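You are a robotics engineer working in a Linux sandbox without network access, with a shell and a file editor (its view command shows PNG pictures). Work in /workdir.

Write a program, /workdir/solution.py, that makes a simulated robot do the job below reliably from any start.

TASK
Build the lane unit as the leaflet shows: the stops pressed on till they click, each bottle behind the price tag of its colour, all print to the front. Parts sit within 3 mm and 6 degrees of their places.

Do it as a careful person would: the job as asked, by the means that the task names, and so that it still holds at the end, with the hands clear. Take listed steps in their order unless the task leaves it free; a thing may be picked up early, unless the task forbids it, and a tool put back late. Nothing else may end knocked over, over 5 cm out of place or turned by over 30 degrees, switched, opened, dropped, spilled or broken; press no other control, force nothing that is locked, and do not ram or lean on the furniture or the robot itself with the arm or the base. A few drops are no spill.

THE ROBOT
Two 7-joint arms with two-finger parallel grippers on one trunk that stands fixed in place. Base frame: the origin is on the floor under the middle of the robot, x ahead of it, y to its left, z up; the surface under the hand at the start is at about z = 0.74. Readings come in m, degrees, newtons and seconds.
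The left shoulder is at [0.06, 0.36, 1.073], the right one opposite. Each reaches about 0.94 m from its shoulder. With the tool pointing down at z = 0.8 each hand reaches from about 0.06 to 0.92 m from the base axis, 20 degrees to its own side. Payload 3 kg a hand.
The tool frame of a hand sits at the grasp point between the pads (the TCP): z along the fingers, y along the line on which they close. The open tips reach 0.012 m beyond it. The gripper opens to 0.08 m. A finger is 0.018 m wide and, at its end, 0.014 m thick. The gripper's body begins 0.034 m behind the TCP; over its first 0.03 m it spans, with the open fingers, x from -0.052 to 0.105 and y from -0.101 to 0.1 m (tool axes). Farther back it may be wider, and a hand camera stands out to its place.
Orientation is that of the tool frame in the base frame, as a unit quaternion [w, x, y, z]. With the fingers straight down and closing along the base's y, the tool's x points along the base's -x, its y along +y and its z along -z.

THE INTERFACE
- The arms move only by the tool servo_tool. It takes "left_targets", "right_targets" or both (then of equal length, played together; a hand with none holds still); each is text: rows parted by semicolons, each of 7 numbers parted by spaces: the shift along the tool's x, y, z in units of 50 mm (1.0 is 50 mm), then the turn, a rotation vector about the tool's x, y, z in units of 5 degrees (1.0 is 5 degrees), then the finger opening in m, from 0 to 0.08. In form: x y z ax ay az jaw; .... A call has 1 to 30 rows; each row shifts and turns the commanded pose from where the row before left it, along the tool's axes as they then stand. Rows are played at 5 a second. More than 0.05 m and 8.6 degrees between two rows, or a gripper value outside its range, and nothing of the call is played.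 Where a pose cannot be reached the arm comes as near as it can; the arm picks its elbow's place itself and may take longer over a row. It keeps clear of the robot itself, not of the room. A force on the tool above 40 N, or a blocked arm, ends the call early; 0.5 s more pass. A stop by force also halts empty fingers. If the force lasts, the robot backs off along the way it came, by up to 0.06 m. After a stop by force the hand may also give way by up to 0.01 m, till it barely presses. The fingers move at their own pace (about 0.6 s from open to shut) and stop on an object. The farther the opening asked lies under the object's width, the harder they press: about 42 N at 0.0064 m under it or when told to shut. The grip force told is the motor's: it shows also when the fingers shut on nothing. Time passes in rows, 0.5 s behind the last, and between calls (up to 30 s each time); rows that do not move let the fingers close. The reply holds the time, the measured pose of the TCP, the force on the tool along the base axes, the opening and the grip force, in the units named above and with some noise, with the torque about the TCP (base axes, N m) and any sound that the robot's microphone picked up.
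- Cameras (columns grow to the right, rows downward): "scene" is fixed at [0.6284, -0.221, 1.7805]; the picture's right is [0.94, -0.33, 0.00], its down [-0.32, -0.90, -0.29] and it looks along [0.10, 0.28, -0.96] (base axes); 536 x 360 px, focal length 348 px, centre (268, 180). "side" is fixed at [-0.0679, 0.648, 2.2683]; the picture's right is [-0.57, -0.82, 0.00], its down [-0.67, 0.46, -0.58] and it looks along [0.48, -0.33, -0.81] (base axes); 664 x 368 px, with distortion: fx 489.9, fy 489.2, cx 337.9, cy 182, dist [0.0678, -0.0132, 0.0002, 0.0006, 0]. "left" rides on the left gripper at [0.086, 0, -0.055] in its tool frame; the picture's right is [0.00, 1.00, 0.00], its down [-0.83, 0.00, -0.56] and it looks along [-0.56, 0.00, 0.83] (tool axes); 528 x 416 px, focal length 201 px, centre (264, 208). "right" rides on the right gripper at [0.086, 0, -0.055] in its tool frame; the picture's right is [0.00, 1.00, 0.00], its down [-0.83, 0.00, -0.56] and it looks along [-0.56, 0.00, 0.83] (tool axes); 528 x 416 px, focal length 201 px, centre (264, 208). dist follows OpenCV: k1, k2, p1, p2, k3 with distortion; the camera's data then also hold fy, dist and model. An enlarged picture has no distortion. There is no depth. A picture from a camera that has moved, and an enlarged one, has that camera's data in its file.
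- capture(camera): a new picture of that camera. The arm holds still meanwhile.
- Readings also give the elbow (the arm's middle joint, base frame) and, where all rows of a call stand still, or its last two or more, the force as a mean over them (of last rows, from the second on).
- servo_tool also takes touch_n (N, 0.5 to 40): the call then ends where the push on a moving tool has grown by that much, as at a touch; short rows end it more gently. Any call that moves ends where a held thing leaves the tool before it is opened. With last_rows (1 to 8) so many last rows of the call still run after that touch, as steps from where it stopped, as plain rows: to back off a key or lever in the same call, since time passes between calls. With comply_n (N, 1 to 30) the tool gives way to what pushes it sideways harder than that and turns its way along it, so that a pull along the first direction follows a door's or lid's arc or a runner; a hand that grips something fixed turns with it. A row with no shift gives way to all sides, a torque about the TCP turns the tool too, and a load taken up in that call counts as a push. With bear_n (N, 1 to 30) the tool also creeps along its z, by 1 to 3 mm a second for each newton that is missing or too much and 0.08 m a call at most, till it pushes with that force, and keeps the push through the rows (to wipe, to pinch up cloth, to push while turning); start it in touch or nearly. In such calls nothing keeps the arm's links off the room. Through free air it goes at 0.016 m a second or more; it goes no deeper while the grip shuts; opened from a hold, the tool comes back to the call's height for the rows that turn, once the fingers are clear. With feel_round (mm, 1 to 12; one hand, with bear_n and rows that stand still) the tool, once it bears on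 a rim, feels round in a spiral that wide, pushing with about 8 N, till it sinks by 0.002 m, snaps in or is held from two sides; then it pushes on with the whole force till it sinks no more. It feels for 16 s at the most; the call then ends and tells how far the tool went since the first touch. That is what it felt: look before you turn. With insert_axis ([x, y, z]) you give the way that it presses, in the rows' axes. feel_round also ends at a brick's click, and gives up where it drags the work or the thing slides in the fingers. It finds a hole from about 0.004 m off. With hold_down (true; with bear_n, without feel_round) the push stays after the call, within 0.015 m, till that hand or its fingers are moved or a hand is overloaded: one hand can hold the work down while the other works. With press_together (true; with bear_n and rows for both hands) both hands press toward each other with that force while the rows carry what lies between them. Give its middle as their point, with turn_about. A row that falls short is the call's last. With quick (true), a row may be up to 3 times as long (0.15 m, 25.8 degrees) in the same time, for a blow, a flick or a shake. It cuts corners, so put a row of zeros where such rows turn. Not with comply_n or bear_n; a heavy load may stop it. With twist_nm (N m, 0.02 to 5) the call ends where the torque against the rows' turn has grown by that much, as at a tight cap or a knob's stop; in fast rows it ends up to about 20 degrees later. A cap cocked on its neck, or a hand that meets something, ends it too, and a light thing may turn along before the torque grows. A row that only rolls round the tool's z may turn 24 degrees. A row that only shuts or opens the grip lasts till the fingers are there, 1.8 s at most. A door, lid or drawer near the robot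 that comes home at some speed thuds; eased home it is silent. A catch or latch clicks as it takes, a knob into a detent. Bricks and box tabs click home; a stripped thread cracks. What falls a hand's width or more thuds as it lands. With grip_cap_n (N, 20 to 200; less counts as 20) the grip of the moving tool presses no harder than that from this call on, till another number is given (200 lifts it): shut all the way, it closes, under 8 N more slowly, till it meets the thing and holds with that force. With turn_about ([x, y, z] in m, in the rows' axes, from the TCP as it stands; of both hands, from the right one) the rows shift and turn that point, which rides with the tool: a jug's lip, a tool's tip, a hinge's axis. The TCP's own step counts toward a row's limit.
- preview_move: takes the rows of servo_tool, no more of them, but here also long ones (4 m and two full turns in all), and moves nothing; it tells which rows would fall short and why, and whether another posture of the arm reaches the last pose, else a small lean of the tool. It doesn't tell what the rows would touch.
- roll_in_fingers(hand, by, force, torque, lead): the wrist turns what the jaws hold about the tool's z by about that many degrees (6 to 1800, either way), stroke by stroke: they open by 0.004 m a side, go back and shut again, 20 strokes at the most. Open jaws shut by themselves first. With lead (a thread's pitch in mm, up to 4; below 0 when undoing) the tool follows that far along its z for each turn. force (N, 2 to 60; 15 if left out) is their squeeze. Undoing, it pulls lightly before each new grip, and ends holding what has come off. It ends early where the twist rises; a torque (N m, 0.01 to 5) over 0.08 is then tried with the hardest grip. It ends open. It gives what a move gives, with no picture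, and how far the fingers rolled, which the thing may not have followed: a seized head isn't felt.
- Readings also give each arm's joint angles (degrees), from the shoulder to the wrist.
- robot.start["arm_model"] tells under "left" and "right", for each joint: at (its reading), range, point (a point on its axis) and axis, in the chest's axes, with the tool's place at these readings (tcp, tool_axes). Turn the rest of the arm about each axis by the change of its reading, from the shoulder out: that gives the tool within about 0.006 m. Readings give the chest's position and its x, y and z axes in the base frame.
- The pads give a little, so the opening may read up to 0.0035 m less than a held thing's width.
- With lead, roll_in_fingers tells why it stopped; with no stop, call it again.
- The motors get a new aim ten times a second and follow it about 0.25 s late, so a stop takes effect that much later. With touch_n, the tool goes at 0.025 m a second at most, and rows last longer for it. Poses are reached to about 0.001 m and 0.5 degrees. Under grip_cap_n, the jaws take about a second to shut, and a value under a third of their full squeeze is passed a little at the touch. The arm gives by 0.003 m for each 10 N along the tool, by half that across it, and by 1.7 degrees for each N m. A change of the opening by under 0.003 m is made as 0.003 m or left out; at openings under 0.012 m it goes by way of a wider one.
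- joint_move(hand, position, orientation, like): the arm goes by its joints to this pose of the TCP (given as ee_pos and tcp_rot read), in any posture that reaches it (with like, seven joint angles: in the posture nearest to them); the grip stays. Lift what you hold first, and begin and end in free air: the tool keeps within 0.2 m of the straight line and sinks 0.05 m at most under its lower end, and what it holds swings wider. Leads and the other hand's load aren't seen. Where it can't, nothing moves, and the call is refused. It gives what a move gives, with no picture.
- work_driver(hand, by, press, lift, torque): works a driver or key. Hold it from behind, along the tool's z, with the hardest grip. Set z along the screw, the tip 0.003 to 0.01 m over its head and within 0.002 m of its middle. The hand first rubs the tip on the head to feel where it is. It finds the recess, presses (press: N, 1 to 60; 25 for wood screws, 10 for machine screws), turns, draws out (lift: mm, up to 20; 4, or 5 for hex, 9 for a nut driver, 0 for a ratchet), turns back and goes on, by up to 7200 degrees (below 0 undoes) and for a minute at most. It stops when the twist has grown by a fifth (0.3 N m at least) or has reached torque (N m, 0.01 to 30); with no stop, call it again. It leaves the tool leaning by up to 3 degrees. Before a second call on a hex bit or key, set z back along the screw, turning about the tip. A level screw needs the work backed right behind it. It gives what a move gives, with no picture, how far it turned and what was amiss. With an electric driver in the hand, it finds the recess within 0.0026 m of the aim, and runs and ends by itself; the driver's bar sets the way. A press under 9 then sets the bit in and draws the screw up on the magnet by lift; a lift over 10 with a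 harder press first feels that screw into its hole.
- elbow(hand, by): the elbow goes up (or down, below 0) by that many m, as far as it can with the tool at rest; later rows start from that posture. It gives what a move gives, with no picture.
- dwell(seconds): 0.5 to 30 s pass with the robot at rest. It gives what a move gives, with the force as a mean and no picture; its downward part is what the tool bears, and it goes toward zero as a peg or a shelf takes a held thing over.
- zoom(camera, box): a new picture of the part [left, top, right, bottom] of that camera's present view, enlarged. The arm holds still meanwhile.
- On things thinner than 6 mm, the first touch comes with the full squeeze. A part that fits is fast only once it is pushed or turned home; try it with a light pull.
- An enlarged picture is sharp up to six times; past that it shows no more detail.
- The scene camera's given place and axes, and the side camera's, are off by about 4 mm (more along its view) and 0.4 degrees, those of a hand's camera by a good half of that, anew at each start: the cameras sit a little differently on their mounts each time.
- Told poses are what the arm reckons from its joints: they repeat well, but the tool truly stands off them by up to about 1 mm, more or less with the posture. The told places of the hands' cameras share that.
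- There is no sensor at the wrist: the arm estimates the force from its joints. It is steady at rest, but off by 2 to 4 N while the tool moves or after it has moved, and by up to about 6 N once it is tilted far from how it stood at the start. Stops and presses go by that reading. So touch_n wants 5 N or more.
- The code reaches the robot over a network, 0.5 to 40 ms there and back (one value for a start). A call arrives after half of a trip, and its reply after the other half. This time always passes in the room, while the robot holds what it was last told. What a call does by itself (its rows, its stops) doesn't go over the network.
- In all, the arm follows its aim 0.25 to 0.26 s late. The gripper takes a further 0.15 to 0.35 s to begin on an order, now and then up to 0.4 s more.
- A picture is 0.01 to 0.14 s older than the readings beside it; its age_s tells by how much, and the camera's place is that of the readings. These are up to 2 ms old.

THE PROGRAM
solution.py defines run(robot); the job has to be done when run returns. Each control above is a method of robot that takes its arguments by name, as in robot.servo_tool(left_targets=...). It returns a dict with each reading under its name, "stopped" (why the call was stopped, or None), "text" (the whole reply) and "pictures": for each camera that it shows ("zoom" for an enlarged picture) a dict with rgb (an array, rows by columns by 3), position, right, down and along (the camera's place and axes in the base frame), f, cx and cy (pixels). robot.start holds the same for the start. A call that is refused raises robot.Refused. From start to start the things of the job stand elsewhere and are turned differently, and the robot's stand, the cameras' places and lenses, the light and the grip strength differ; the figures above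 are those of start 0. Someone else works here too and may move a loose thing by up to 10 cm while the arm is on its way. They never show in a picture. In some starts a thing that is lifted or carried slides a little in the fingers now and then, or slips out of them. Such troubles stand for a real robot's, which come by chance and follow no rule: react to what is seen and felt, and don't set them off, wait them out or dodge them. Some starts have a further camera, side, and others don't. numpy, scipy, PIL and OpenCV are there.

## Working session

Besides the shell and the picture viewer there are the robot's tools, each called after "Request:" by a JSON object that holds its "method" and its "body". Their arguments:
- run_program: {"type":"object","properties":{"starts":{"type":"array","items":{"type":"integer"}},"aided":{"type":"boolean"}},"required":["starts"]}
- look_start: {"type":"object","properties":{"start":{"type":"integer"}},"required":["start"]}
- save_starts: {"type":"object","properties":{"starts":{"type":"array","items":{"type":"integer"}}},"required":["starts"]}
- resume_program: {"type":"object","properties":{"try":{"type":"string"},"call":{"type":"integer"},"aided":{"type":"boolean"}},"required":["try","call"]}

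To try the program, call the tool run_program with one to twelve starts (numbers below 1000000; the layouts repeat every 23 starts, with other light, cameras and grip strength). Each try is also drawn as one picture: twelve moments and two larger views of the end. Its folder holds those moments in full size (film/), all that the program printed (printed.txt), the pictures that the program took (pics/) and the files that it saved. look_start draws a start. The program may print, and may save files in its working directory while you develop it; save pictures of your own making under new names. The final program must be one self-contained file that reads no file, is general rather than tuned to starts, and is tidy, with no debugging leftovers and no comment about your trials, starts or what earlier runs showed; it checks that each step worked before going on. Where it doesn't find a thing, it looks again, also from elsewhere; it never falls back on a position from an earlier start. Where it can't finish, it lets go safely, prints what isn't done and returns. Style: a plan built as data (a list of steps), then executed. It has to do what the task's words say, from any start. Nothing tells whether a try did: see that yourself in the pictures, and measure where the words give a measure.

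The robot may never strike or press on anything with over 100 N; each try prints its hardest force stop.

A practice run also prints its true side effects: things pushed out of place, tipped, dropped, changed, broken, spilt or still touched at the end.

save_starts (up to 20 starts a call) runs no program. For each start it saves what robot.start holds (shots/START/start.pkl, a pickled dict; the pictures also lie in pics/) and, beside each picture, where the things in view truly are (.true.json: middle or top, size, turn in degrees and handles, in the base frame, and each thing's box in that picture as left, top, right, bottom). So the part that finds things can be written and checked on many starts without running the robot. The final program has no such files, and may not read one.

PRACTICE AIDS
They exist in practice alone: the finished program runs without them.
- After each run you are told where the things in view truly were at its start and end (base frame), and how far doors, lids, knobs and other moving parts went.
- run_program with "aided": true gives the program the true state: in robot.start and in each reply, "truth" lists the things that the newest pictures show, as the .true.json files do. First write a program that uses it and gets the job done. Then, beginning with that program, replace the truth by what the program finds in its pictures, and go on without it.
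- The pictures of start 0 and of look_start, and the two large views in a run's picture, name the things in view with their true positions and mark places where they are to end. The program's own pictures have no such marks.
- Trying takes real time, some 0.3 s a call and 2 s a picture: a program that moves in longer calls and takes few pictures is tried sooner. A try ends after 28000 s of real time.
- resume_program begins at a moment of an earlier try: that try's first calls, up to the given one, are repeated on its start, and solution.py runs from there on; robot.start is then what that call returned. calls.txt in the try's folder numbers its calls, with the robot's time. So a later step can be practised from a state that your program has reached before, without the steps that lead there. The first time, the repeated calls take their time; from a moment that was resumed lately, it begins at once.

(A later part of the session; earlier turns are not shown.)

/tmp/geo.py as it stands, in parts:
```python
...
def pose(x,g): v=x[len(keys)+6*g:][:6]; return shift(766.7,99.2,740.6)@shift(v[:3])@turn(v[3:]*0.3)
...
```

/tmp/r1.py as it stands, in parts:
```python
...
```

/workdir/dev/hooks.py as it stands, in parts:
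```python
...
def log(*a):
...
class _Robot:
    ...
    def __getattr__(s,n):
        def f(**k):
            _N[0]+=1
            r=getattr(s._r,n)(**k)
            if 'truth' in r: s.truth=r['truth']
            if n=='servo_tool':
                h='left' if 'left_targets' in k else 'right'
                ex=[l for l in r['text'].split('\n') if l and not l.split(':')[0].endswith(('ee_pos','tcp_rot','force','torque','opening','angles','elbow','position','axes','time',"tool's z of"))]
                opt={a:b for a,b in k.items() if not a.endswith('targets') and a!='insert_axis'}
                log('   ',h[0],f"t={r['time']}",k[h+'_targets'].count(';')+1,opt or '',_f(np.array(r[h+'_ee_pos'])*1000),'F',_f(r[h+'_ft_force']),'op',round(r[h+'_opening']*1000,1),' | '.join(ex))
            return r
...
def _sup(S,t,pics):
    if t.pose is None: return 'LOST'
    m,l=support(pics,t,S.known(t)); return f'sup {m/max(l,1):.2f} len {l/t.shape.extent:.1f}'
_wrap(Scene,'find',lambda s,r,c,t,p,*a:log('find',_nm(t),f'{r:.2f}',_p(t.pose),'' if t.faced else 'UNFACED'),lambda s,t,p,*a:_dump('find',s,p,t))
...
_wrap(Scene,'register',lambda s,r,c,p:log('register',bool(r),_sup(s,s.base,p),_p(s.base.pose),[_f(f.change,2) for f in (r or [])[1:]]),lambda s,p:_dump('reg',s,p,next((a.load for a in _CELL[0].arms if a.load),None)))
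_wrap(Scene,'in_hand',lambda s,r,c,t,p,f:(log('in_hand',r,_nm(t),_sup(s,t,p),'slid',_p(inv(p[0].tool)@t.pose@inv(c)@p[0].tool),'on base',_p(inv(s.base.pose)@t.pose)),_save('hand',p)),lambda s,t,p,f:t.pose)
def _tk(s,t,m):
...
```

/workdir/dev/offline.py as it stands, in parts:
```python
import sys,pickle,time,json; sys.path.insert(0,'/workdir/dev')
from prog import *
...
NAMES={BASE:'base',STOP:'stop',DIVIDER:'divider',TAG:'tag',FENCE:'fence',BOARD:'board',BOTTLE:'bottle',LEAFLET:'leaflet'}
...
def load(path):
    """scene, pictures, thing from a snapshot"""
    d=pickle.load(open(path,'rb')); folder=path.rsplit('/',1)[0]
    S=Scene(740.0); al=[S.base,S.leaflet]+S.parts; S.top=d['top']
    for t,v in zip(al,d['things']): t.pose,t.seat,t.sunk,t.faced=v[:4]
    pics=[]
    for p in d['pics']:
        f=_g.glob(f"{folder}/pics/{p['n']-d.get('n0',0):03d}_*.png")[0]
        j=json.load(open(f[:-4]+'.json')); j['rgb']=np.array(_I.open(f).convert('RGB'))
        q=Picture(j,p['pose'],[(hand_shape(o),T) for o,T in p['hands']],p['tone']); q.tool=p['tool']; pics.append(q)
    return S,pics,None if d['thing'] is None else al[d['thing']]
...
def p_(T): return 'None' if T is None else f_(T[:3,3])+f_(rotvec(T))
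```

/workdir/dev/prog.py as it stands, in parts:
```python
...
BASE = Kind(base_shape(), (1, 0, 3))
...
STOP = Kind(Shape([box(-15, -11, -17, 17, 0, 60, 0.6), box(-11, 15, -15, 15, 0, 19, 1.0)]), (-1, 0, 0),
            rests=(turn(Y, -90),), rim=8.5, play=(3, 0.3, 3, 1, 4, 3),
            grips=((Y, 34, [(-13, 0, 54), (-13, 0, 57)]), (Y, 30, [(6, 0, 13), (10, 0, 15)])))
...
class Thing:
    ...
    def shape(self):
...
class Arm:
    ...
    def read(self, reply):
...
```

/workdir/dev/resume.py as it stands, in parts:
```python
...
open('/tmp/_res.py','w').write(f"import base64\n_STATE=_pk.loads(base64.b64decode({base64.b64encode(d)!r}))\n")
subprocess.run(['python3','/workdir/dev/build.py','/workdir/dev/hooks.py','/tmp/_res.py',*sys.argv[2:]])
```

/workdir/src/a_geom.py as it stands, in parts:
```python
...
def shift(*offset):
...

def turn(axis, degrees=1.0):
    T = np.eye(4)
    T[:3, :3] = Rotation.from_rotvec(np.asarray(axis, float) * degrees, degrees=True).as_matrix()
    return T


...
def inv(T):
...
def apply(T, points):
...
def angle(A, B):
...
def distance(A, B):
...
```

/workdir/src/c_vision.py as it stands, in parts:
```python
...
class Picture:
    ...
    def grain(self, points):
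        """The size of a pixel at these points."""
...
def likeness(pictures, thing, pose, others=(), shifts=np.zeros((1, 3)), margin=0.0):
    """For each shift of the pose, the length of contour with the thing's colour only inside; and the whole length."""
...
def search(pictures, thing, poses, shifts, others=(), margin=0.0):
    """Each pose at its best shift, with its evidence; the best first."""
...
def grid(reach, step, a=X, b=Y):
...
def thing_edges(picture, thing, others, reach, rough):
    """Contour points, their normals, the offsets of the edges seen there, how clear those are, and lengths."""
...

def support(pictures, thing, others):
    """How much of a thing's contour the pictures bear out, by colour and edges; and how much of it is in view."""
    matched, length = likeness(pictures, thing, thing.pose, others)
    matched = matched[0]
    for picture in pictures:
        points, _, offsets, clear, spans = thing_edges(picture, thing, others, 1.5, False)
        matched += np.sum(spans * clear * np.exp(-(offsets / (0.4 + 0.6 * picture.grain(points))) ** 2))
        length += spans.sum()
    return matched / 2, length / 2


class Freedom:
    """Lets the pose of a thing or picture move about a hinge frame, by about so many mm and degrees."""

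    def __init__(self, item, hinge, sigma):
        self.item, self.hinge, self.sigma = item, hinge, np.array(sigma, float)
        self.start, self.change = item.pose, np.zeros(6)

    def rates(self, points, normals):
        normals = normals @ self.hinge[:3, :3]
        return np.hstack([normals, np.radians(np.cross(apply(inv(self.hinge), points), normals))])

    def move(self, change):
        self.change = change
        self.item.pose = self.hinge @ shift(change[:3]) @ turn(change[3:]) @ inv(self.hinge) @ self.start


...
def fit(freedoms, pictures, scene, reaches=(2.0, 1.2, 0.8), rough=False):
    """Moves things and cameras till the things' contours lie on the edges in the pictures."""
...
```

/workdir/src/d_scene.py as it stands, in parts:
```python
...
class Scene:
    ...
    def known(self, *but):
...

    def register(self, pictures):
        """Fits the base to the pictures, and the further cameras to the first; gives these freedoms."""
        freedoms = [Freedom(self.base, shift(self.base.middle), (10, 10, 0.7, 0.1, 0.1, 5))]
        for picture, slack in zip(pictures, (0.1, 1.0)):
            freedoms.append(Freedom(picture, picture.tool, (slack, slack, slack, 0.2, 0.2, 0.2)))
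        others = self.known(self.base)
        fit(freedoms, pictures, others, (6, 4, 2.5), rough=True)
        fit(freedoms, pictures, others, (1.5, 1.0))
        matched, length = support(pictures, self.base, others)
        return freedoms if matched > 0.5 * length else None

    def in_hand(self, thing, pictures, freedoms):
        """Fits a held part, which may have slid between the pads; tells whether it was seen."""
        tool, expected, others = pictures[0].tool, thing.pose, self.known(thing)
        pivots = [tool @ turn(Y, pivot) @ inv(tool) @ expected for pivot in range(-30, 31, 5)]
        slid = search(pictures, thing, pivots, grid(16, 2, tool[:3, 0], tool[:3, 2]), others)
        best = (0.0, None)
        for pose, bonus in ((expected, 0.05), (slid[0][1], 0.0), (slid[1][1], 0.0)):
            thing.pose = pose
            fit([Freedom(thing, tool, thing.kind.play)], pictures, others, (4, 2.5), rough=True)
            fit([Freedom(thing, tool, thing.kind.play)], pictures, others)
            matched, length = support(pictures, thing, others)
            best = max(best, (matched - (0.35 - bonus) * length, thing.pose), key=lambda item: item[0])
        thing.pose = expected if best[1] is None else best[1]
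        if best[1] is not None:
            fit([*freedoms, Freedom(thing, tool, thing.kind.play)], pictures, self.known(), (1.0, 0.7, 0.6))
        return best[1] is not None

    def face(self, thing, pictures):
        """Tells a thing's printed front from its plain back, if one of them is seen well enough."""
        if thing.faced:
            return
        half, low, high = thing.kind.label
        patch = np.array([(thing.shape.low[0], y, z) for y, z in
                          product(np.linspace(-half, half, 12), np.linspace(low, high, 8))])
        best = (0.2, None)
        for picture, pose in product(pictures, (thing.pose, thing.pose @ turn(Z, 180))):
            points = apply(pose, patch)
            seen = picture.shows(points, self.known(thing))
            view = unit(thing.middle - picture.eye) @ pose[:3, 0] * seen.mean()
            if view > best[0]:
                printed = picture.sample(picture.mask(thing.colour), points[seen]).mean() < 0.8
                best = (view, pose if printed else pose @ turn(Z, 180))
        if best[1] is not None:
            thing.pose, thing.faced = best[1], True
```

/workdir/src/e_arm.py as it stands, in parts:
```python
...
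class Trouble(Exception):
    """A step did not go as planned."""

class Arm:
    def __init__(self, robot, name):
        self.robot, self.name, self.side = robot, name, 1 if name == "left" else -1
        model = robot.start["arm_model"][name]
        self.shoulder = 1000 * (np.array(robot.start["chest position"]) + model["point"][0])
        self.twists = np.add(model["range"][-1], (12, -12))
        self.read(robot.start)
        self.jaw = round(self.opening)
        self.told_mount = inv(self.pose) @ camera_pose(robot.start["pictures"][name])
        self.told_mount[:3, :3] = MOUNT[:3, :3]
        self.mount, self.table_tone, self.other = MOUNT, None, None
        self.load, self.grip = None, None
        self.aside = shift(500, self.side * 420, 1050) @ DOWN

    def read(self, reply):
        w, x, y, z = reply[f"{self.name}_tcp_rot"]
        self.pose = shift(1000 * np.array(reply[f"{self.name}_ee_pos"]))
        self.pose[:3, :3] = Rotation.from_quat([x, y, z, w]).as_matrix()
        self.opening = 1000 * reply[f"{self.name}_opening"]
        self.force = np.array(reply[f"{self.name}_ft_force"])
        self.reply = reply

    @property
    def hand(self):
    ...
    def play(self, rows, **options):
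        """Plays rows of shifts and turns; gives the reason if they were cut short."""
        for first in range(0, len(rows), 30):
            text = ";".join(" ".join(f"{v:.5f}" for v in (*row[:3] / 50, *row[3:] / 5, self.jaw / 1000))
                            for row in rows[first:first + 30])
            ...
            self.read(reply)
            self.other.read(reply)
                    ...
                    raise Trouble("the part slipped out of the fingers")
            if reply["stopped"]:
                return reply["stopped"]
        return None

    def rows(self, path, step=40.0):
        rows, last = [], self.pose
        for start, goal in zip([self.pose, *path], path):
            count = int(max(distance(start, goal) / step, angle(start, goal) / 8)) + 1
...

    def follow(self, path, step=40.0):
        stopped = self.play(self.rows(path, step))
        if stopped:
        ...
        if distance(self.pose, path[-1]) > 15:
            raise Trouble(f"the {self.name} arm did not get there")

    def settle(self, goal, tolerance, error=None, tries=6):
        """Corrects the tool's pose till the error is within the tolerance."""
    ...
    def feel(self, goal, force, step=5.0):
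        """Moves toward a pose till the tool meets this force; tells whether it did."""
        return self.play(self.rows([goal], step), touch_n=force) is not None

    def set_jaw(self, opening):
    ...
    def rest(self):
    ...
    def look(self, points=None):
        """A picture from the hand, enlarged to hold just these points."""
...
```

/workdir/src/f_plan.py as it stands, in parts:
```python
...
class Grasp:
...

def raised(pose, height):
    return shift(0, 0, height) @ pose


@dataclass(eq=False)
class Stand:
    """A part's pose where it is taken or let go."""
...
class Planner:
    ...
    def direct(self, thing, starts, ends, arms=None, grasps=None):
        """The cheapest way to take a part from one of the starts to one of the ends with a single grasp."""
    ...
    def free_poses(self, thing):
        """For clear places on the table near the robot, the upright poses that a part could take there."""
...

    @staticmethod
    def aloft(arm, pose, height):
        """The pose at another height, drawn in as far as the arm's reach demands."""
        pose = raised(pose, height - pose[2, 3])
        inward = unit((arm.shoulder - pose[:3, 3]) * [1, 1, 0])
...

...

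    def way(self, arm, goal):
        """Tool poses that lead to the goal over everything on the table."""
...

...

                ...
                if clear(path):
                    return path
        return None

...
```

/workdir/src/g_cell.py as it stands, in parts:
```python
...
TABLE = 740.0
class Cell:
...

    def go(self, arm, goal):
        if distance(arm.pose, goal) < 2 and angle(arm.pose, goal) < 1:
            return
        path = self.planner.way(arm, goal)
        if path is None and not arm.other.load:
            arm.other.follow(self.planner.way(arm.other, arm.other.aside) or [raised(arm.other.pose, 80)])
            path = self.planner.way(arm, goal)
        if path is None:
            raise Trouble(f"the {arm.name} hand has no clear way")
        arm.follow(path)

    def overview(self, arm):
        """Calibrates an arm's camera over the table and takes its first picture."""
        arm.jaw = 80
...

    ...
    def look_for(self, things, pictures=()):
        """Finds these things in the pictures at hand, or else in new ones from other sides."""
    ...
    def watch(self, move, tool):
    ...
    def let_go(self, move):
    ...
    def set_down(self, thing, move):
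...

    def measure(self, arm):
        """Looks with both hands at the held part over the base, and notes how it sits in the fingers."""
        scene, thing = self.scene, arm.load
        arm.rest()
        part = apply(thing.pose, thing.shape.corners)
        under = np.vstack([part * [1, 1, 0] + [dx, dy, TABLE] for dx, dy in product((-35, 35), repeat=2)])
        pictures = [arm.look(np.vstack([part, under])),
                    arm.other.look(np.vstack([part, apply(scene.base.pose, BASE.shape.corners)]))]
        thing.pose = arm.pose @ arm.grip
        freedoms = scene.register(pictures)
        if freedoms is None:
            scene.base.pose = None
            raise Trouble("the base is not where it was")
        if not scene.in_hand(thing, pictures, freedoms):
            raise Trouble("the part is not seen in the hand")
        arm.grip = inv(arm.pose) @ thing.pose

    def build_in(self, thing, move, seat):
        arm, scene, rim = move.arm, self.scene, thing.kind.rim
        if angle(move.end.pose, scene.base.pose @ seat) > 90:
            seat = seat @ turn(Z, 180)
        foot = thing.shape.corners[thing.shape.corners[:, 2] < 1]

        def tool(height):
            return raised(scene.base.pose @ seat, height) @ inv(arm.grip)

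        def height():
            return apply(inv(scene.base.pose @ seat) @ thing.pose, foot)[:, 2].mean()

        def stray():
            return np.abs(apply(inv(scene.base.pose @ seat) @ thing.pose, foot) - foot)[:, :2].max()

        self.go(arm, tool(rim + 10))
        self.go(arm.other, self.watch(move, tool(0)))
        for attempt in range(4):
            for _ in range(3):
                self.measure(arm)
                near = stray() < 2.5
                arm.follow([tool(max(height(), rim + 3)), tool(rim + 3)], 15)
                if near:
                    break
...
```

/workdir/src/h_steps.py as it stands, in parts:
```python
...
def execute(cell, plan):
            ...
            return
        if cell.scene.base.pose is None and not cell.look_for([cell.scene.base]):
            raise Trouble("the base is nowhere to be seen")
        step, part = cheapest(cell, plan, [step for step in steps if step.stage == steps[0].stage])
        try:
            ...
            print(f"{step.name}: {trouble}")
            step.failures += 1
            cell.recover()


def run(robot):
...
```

```bash
cd /workdir && python3 - <<'E'
s=open('dev/offline.py').read()
s=s.replace('''        f=_g.glob(f"{folder}/pics/{p['n']-d.get('n0',0):03d}_*.png")[0]
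''','''        calls=[int(l.split()[0]) for l in open(folder+'/calls.txt') if l.split()[-1] in ('zoom','capture')]
        files=sorted((x for x in _g.glob(folder+'/pics/*.png') if '/000_' not in x),key=lambda x:int(x.rsplit('/',1)[1].split('_')[0]))
        f=files[calls.index(p['n'])-len(calls)]
''')
open('dev/offline.py','w').write(s)
E
python3 /tmp/r1.py
```

```text
009_start0/s030 (764.3 99.3 740.8)(0.0 0.1 -0.1) e0.91 c1.00 e0.72 c0.44 | stop e0.88 c0.55 e0.66 c0.37 (1.3 0.1 -1.2)(-0.5 -0.2 0.4)
009_start0/s053 (764.5 99.2 739.5)(0.0 0.1 -0.1) e0.94 c0.99 e0.71 c0.37 | stop e0.89 c0.53 e0.53 c0.30 (-0.6 -0.0 -1.0)(-0.7 -0.6 -0.7)
009_start0/s074 (764.6 99.2 739.5)(0.0 0.1 -0.1) e0.90 c0.94 e0.69 c0.40 | stop e0.80 c0.26 e0.66 c0.41 (0.6 0.1 -0.6)(0.3 -1.2 -0.3)
009_start0/s098 (764.8 98.9 740.2)(0.1 0.0 -0.1) e0.88 c0.96 e0.73 c0.50 | divider e0.97 c0.57 e0.73 c0.27 (-2.4 0.0 1.2)(0.1 0.2 0.2)
009_start0/s124 (764.5 99.4 740.6)(0.1 0.1 -0.1) e0.86 c0.89 e0.72 c0.37 | divider e0.98 c0.92 e0.84 c0.41 (-0.9 0.0 1.0)(0.1 0.3 0.1)
009_start0/s128 (764.6 99.1 740.4)(0.1 0.1 -0.1) e0.88 c0.93 e0.73 c0.38 | divider e0.99 c0.73 e0.87 c0.42 (0.0 -0.0 -0.0)(0.0 -0.1 0.0)
009_start0/s146 (764.7 99.3 740.3)(0.1 0.0 -0.1) e0.77 c0.90 e0.71 c0.35 | divider e0.98 c0.93 e0.88 c0.50 (0.1 0.1 0.8)(0.2 0.4 0.1)
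010_start1/s026 (764.2 0.0 740.0)(0.0 0.0 0.0) e0.91 c1.00 e0.71 c0.41 | stop e0.81 c0.36 e0.64 c0.31 (1.2 -0.0 -1.2)(0.1 -0.8 0.6)
010_start1/s049 (764.3 0.3 740.5)(-0.0 -0.0 -0.0) e0.88 c0.91 e0.72 c0.39 | stop e0.73 c0.22 e0.50 c0.06 (1.8 -0.1 -1.2)(0.1 -1.1 -0.3)
010_start1/s081 (764.4 0.0 740.0)(-0.1 -0.0 0.0) e0.67 c0.75 e0.64 c0.24 | stop e0.57 c0.39 e0.18 c0.01 (0.7 -0.0 -0.6)(-0.7 3.2 -0.4)
010_start1/s085 (764.4 0.1 739.8)(-0.1 -0.1 -0.0) e0.68 c0.73 e0.70 c0.22 | stop e0.78 c0.46 e0.41 c-0.00 (1.5 0.0 -1.0)(0.3 -1.8 0.1)
010_start1/s122 (770.3 0.8 740.1)(0.1 -0.1 0.6) e0.37 c0.37 e0.35 c0.19 | divider e0.96 c1.00 e0.45 c0.30 (-1.0 -0.1 0.8)(0.0 -0.2 -0.2)
010_start1/s138 (772.8 0.6 740.6)(-0.0 -0.2 0.2) e0.38 c0.39 e0.37 c0.07 | divider e0.97 c0.98 e0.28 c0.13 (-1.3 0.0 -0.8)(-0.0 -0.3 -0.3)
010_start1/s142 (764.8 1.0 740.3)(0.1 -0.3 0.1) e0.58 c0.43 e0.63 c0.38 | divider e0.99 c0.98 e0.44 c0.26 (-0.2 0.0 -0.0)(0.0 0.4 -0.0)
010_start1/s146 (770.0 1.3 740.2)(0.2 -0.4 0.3) e0.36 c0.35 e0.40 c0.22 | divider e0.99 c1.00 e0.32 c-0.26 (0.7 -0.0 -1.1)(0.1 -2.1 -0.0)
010_start1/s180 (764.6 0.7 740.5)(0.1 0.0 0.1) e0.47 c0.28 e0.58 c0.26 | divider e0.91 c0.84 e0.83 c0.54 (-0.7 0.0 1.5)(0.2 0.2 -0.0)
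010_start1/s202 (764.8 0.8 740.1)(0.0 0.0 0.0) e0.51 c0.48 e0.43 c0.20 | divider e0.90 c0.62 e0.92 c0.79 (-0.4 -0.0 1.1)(0.3 0.2 -0.1)
010_start1/s271 (765.0 1.4 739.8)(-0.0 -0.1 0.2) e0.50 c0.31 e0.41 c0.41 | tag e0.61 c1.00 e0.24 c0.43 (-2.3 -0.1 2.1)(0.3 2.9 0.4)
010_start1/s293 (765.2 0.6 740.0)(0.0 -0.1 0.1) e0.57 c0.31 e0.42 c0.28 | tag e0.51 c0.75 e0.66 c0.86 (0.0 -0.1 0.1)(0.3 1.9 0.3)
010_start2/s026 (763.8 49.6 739.4)(-0.1 0.1 -0.1) e0.89 c0.97 e0.72 c0.42 | stop e0.73 c0.24 e0.58 c0.30 (0.2 0.1 -0.0)(0.3 -0.6 -0.0)
010_start2/s057 (763.9 49.3 739.3)(-0.1 0.1 -0.1) e0.83 c0.97 e0.74 c0.37 | stop e0.82 c0.39 e0.48 c0.03 (-0.0 0.0 -0.6)(-0.4 -0.6 -0.3)
010_start2/s095 (764.2 49.8 740.2)(-0.0 -0.0 -0.0) e0.74 c0.78 e0.67 c0.41 | stop e0.94 c0.43 e0.64 c0.41 (0.7 0.1 -0.9)(-0.2 0.6 1.1)
010_start2/s159 (764.5 49.4 740.2)(-0.0 -0.1 -0.0) e0.70 c0.73 e0.67 c0.44 | divider e0.98 c0.80 e0.74 c0.34 (-1.0 0.0 1.7)(0.1 0.4 0.1)
```

```bash
cd /workdir && python3 - <<'E'
def sub(f,a,b,n=1):
    s=open(f).read(); assert s.count(a)>=1,(f,a); open(f,'w').write(s.replace(a,b) if n==0 else s.replace(a,b,n))
f='src/c_vision.py'
s=open(f).read()
i=s.index('def support'); j=s.index('class Freedom')
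s=s[:i]+'''def edge_support(pictures, thing, others):
    """How much of a thing's contour lies on edges in the pictures; and how much of it is in view."""
    matched, length = 0.0, 0.0
    for picture in pictures:
        points, _, offsets, clear, spans = thing_edges(picture, thing, others, 1.5, False)
        matched += np.sum(spans * clear * np.exp(-(offsets / (0.4 + 0.6 * picture.grain(points))) ** 2))
        length += spans.sum()
    return np.array([matched, length])


def support(pictures, thing, others):
    """The same by edges and by colour."""
    matched, length = likeness(pictures, thing, thing.pose, others)
    return (edge_support(pictures, thing, others) + [matched[0], length]) / 2


'''+s[j:]
open(f,'w').write(s)

f='src/d_scene.py'
s=open(f).read()
i=s.index('    def register'); j=s.index('    def face')
s=s[:i]+'''    def register(self, pictures):
        """Fits the base to the pictures, and the further cameras to the first; gives these freedoms."""
        base, others = self.base, self.known(self.base)
        expected, cameras = base.pose, [picture.pose for picture in pictures]
        best = (0.42, None)
        for offset in sorted(grid(5, 5), key=np.linalg.norm):
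            base.pose = shift(offset) @ expected
            freedoms = [Freedom(base, shift(base.middle), (10, 10, 0.7, 0.1, 0.1, 5))]
            for picture, picture.pose, slack in zip(pictures, cameras, (0.1, 1.0)):
                freedoms.append(Freedom(picture, picture.tool, (slack, slack, slack, 0.2, 0.2, 0.2)))
            fit(freedoms, pictures, others, (3.0, 2.0, 1.5, 1.0))
            matched, length = edge_support(pictures, base, others)
            best = max(best, (matched / max(length, 300), freedoms), key=lambda item: item[0])
            if best[0] > 0.62:
                break
        base.pose = expected
        for freedom in best[1] or ():
            freedom.move(freedom.change)
        return best[1]

    def in_hand(self, thing, pictures, freedoms):
        """Fits a held part, which may have slid between the pads."""
        tool, expected, others = pictures[0].tool, thing.pose, self.known(thing)
        pivots = [tool @ turn(Y, pivot) @ inv(tool) @ expected for pivot in range(-30, 31, 5)]
        slid = search(pictures, thing, pivots, grid(16, 2, tool[:3, 0], tool[:3, 2]), others)
        trials = []
        for thing.pose, bonus in ((expected, 0.08), (expected, 0.0), (slid[0][1], 0.0), (slid[1][1], 0.0)):
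            if not bonus:
                fit([Freedom(thing, tool, thing.kind.play)], pictures, others, (4, 2.5), rough=True)
            fit([Freedom(thing, tool, thing.kind.play)], pictures, others, (2.5, 1.5, 1.0))
            matched, length = support(pictures, thing, others)
            trials.append((matched - (0.3 - bonus) * length, thing.pose))
        thing.pose = max(trials, key=lambda trial: trial[0])[1]
        fit([*freedoms, Freedom(thing, tool, thing.kind.play)], pictures, self.known(), (1.0, 0.7, 0.6))

'''+s[j:]
open(f,'w').write(s)

f='src/e_arm.py'
sub(f,'''            if reply["stopped"]:
                return reply["stopped"]
''','''            if reply["stopped"]:
                return reply["stopped"]
            if "out of reach" in reply["text"] and first + 30 < len(rows):
                return "it fell short"
''')
sub(f,'''    def rows(self, path, step=40.0):
        rows, last = [], self.pose
        for start, goal in zip([self.pose, *path], path):''','''    @staticmethod
    def rows(path, step):
        rows, last = [], path[0]
        for start, goal in zip(path, path[1:]):''')
sub(f,"self.play(self.rows(path, step))","self.play(self.rows([self.pose, *path], step))")
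sub(f,'''        return self.play(self.rows([goal], step), touch_n=force) is not None
''','''        if self.play(self.rows([self.pose, goal], step), touch_n=force):
            return True
        held_up = self.pose[2, 3] - goal[2, 3] > 2.5 and "out of reach" not in self.reply["text"]
        if held_up:
            self.play(self.rows([goal, self.pose], 15))
        return held_up

    def press(self, force):
        """Pushes straight down with this force and eases off; tells whether something clicked."""
        self.clicked = False
        self.feel(raised(self.pose, -0.9 * force), force, 2.5)
        return self.clicked
''')
sub(f,'''        self.reply = reply
''','''        self.reply = reply
        self.clicked |= any(sound in reply.get("text", "").partition("heard:")[2] for sound in ("snap", "click"))
''')
sub(f,'''        self.read(robot.start)
''','''        self.clicked = False
        self.read(robot.start)
''')
sub(f,'''        """Pushes straight down with this force and eases off; tells whether something clicked."""
        self.clicked = False
        self.feel(raised(self.pose, -0.9 * force), force, 2.5)
        return self.clicked
''','''        """Pushes straight down with this force and eases off."""
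        self.feel(raised(self.pose, -0.9 * force), force, 2.5)
''')
sub('src/f_plan.py','''def raised(pose, height):
    return shift(0, 0, height) @ pose


''','')
sub('src/a_geom.py','''def turn(axis''','''def raised(pose, height):
    return shift(0, 0, height) @ pose


def turn(axis''')

f='src/g_cell.py'
s=open(f).read()
i=s.index('    def go'); j=s.index('    def overview')
s=s[:i]+'''    def go(self, arm, goal):
        """Moves a hand over everything on the table; the other one makes way if it has to."""
        for last_try in (bool(arm.other.load), True):
            if distance(arm.pose, goal) < 2 and angle(arm.pose, goal) < 1:
                return
            try:
                return arm.follow(self.planner.way(arm, goal))
            except Blocked:
                if last_try:
                    raise
                arm.other.follow(self.planner.way(arm.other, arm.other.aside))

'''+s[j:]
i=s.index('    def measure')
s=s[:i]+'''    def measure(self, arm):
        """Looks with both hands at the held part over the base; tells whether the base is still there."""
        scene, thing = self.scene, arm.load
        arm.rest()
        part = apply(thing.pose, thing.shape.corners)
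        under = np.vstack([part * [1, 1, 0] + [dx, dy, TABLE] for dx, dy in product((-35, 35), repeat=2)])
        pictures = [arm.look(np.vstack([part, under])),
                    arm.other.look(np.vstack([part, apply(scene.base.pose, BASE.shape.corners)]))]
        thing.pose = arm.pose @ arm.grip
        freedoms = scene.register(pictures)
        if freedoms:
            scene.in_hand(thing, pictures, freedoms)
            arm.grip = inv(arm.pose) @ thing.pose
        return bool(freedoms)

    def find_base(self):
        self.scene.base.pose = None
        if not self.look_for([self.scene.base]):
            raise Trouble("the base is nowhere to be seen")

    def build_in(self, thing, move, seat):
        arm, scene, rim = move.arm, self.scene, thing.kind.rim
        if angle(move.end.pose, scene.base.pose @ seat) > 90:
            seat = seat @ turn(Z, 180)
        foot = thing.shape.corners[thing.shape.corners[:, 2] < 1]

        def tool(height):
            return raised(scene.base.pose @ seat, height) @ inv(arm.grip)

        def height():
            return apply(inv(scene.base.pose @ seat) @ thing.pose, foot)[:, 2].mean()

        def stray():
            return np.abs(apply(inv(scene.base.pose @ seat) @ thing.pose, foot) - foot)[:, :2].max()

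        def line_up():
            for _ in range(5):
                if stray() > 12 or height() > rim + 40:
                    self.go(arm, tool(rim + 35))
                    self.go(arm.other, self.watch(move, tool(0)))
                    if arm.feel(tool(rim + 10), 8):
                        arm.follow([raised(arm.pose, 8)])
                if not self.measure(arm):
                    arm.follow([self.planner.aloft(arm, arm.pose, arm.pose[2, 3] + 90)], 15)
                    self.find_base()
                    continue
                near = stray() < 2.5 and height() < rim + 16
                arm.follow([tool(max(height(), rim + 6))], 15)
                if not arm.feel(tool(rim + 3), 8) and near:
                    return arm.settle(tool(rim + 3), 0.3, stray, 8)
            raise Trouble("the part cannot be lined up with its place")

        arm.clicked = False
        for _ in range(4):
            line_up()
            arm.feel(tool(-5), 6)
            if height() > 2.5:
                arm.play(np.zeros((5, 6)), bear_n=8, feel_round=3, insert_axis=list(-arm.pose[2, :3]))
                arm.feel(tool(-5), 6)
            for force in (26, 33):
                if thing.kind is STOP and height() < 7 and not arm.clicked:
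                    arm.press(force)
            if arm.clicked if thing.kind is STOP else height() < 2.5:
                thing.seat = seat
                return self.let_go(move)
            arm.follow([raised(arm.pose, rim + 8 - height())], 10)
        raise Trouble("the part does not go into its place")

    def put_away(self, arm):
        """Stands a held part on a clear place of the table."""
        thing, grasp = arm.load, Grasp(inv(arm.grip), round(arm.opening), 0.0)
        for poses in self.planner.free_poses(thing):
            stands = [Stand(pose, (16,), final=False) for pose in poses]
            moves = [self.planner.direct(thing, [stand], [stand], [arm], [grasp]) for stand in stands]
            if any(moves):
                return self.set_down(thing, min(filter(None, moves), key=lambda move: move.price))
        raise Trouble("there is no place to put the part down")

    def recover(self):
        for arm in self.arms:
            if arm.pose[2, 3] < TABLE + 200:
                if not arm.load:
                    arm.set_jaw(max(arm.jaw, arm.opening + 6))
                arm.play(arm.rows([arm.pose, self.planner.aloft(arm, arm.pose, arm.pose[2, 3] + 70)], 15))
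            if arm.load:
                self.put_away(arm)
'''
open(f,'w').write(s)
sub('src/e_arm.py','''class Arm:''','''class Blocked(Trouble):
    """A hand cannot get where it should."""


class Arm:''')
sub('src/e_arm.py','''raise Trouble(f"the {self.name} arm did not get there")''','''raise Blocked(f"the {self.name} arm did not get there")''')
sub('src/f_plan.py','''                    return path
        return None''','''                    return path
        raise Blocked(f"the {arm.name} hand has no clear way")''')
sub('src/h_steps.py','''        if cell.scene.base.pose is None and not cell.look_for([cell.scene.base]):
            raise Trouble("the base is nowhere to be seen")
''','''        if cell.scene.base.pose is None:
            cell.find_base()
''')
sub('src/h_steps.py','''            step.failures += 1
''','''            step.failures += 1
            if sum(s.failures for s in plan) > 3:
                return
''')
sub('dev/hooks.py',"""m,l=support(pics,t,S.known(t)); return f'sup {m/max(l,1):.2f} len {l/t.shape.extent:.1f}'""","""m,l=support(pics,t,S.known(t)); a,b=edge_support(pics,t,S.known(t)); return f'sup {m/max(l,1):.2f} e {a/max(b,1):.2f} len {l/t.shape.extent:.1f}'""")
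sub('dev/hooks.py',"log('in_hand',r,","log('in_hand',")
sub('dev/hooks.py',"""' | '.join(ex))""","""' | '.join(x.split('; the commanded')[0].replace('the force on the tool changed by as much as was asked','TOUCH') for x in ex))""")
E
python3 dev/build.py dev/hooks.py
cat > /tmp/r1.py <<'E'
import sys; sys.path.insert(0,'/workdir/dev')
from offline import *
import glob
for f in sorted(sum([glob.glob(f'/workdir/runs/{a}/s*_reg.pkl') for a in sys.argv[1:]],[])):
    S,pics,t=load(f); t0=t.pose; T=time.time()
    fr=S.register(pics)
    if not fr: print(f[14:-8],'LOST'); continue
    S.in_hand(t,pics,fr); a,b=edge_support(pics,S.base,S.known(S.base)); m,l=edge_support(pics,t,S.known(t))
    print(f[14:-8],p_(S.base.pose),f'{a/b:.2f} |',NAMES[t.kind],f'{m/l:.2f}',p_(inv(pics[0].tool)@t.pose@inv(t0)@pics[0].tool),f'{time.time()-T:.1f}s')
E
python3 /tmp/r1.py '009*' '010*'
```

```text
1341 lines
009_start0/s030 (764.4 99.2 740.8)(0.0 0.1 -0.1) 0.77 | stop 0.75 (1.2 0.2 -1.1)(-0.4 -0.1 0.5) 0.3s
009_start0/s053 (764.5 99.2 739.5)(0.0 0.1 -0.1) 0.79 | stop 0.73 (-0.6 -0.0 -0.9)(-0.8 -0.6 -0.8) 0.3s
009_start0/s074 (764.6 99.2 739.4)(0.0 0.1 -0.1) 0.75 | stop 0.73 (0.4 0.1 -0.6)(0.3 -1.0 -0.3) 0.3s
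009_start0/s098 (764.7 99.0 740.2)(0.1 0.1 -0.1) 0.78 | divider 0.84 (-2.4 0.0 1.2)(0.2 0.1 0.2) 0.3s
009_start0/s124 (764.5 99.4 740.6)(0.1 0.1 -0.1) 0.78 | divider 0.91 (-0.9 -0.0 1.0)(0.1 0.3 0.2) 0.3s
009_start0/s128 (764.6 99.1 740.4)(0.0 0.1 -0.1) 0.79 | divider 0.92 (0.0 -0.0 -0.1)(0.0 -0.1 0.0) 0.3s
009_start0/s146 (764.7 99.3 740.3)(0.1 0.1 -0.1) 0.74 | divider 0.93 (0.1 0.1 0.8)(0.2 0.4 0.0) 0.3s
010_start1/s026 (764.2 0.0 740.0)(0.0 0.0 0.0) 0.76 | stop 0.72 (1.2 -0.1 -1.2)(0.1 -0.8 0.6) 0.3s
010_start1/s049 (764.3 0.3 740.4)(-0.1 -0.0 -0.0) 0.77 | stop 0.60 (1.7 -0.1 -1.2)(0.1 -1.0 -0.3) 0.3s
010_start1/s081 (764.4 0.0 740.0)(-0.1 -0.0 0.0) 0.67 | stop 0.62 (1.7 -0.1 -1.3)(-0.6 4.8 -0.4) 0.3s
010_start1/s085 (764.4 0.1 739.8)(-0.1 -0.1 -0.0) 0.69 | stop 0.59 (1.5 0.0 -1.0)(0.2 -1.9 0.1) 0.3s
010_start1/s122 (764.8 0.6 740.2)(0.0 -0.2 0.1) 0.61 | divider 0.69 (-1.0 -0.0 1.0)(-0.0 -0.4 -0.0) 0.7s
010_start1/s138 (764.8 0.6 740.3)(0.1 -0.3 0.1) 0.60 | divider 0.68 (1.9 0.2 -4.2)(0.1 -5.5 -0.4) 0.7s
010_start1/s142 (764.8 0.9 740.3)(0.1 -0.3 0.1) 0.61 | divider 0.67 (-0.2 0.1 -0.0)(0.1 0.4 -0.1) 0.7s
010_start1/s146 (765.0 0.8 740.4)(0.1 -0.3 0.1) 0.60 | divider 0.71 (2.2 -0.0 -3.1)(0.5 -3.2 0.1) 0.8s
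010_start1/s180 (764.5 0.7 740.7)(0.1 0.0 0.1) 0.53 | divider 0.87 (-0.7 0.0 1.4)(0.3 0.2 -0.1) 0.9s
010_start1/s202 (764.8 0.9 740.2)(0.0 0.0 0.0) 0.47 | divider 0.92 (-0.4 -0.1 0.8)(0.4 0.2 -0.1) 0.8s
010_start1/s271 (764.8 1.3 739.8)(0.0 0.0 0.1) 0.44 | tag 0.52 (-2.8 -0.1 2.6)(0.3 3.1 0.1) 0.8s
010_start1/s293 (765.3 0.8 740.0)(0.1 -0.0 0.4) 0.45 | tag 0.59 (-0.3 -0.2 0.3)(0.4 2.1 0.2) 0.8s
010_start2/s026 (763.8 49.5 739.4)(-0.1 0.1 -0.1) 0.77 | stop 0.66 (0.1 0.1 -0.0)(0.4 -0.4 -0.1) 0.4s
010_start2/s057 (763.9 49.4 739.3)(-0.1 0.1 -0.1) 0.77 | stop 0.64 (-0.1 -0.0 -0.6)(-0.6 -0.7 -0.5) 0.4s
010_start2/s095 (764.3 49.7 740.2)(-0.0 -0.0 -0.0) 0.68 | stop 0.77 (0.5 0.1 -0.8)(-0.1 0.7 1.0) 0.4s
010_start2/s159 (764.5 49.4 740.2)(0.0 -0.0 -0.0) 0.68 | divider 0.85 (-1.0 0.0 1.7)(0.1 0.3 0.1) 0.4s
```

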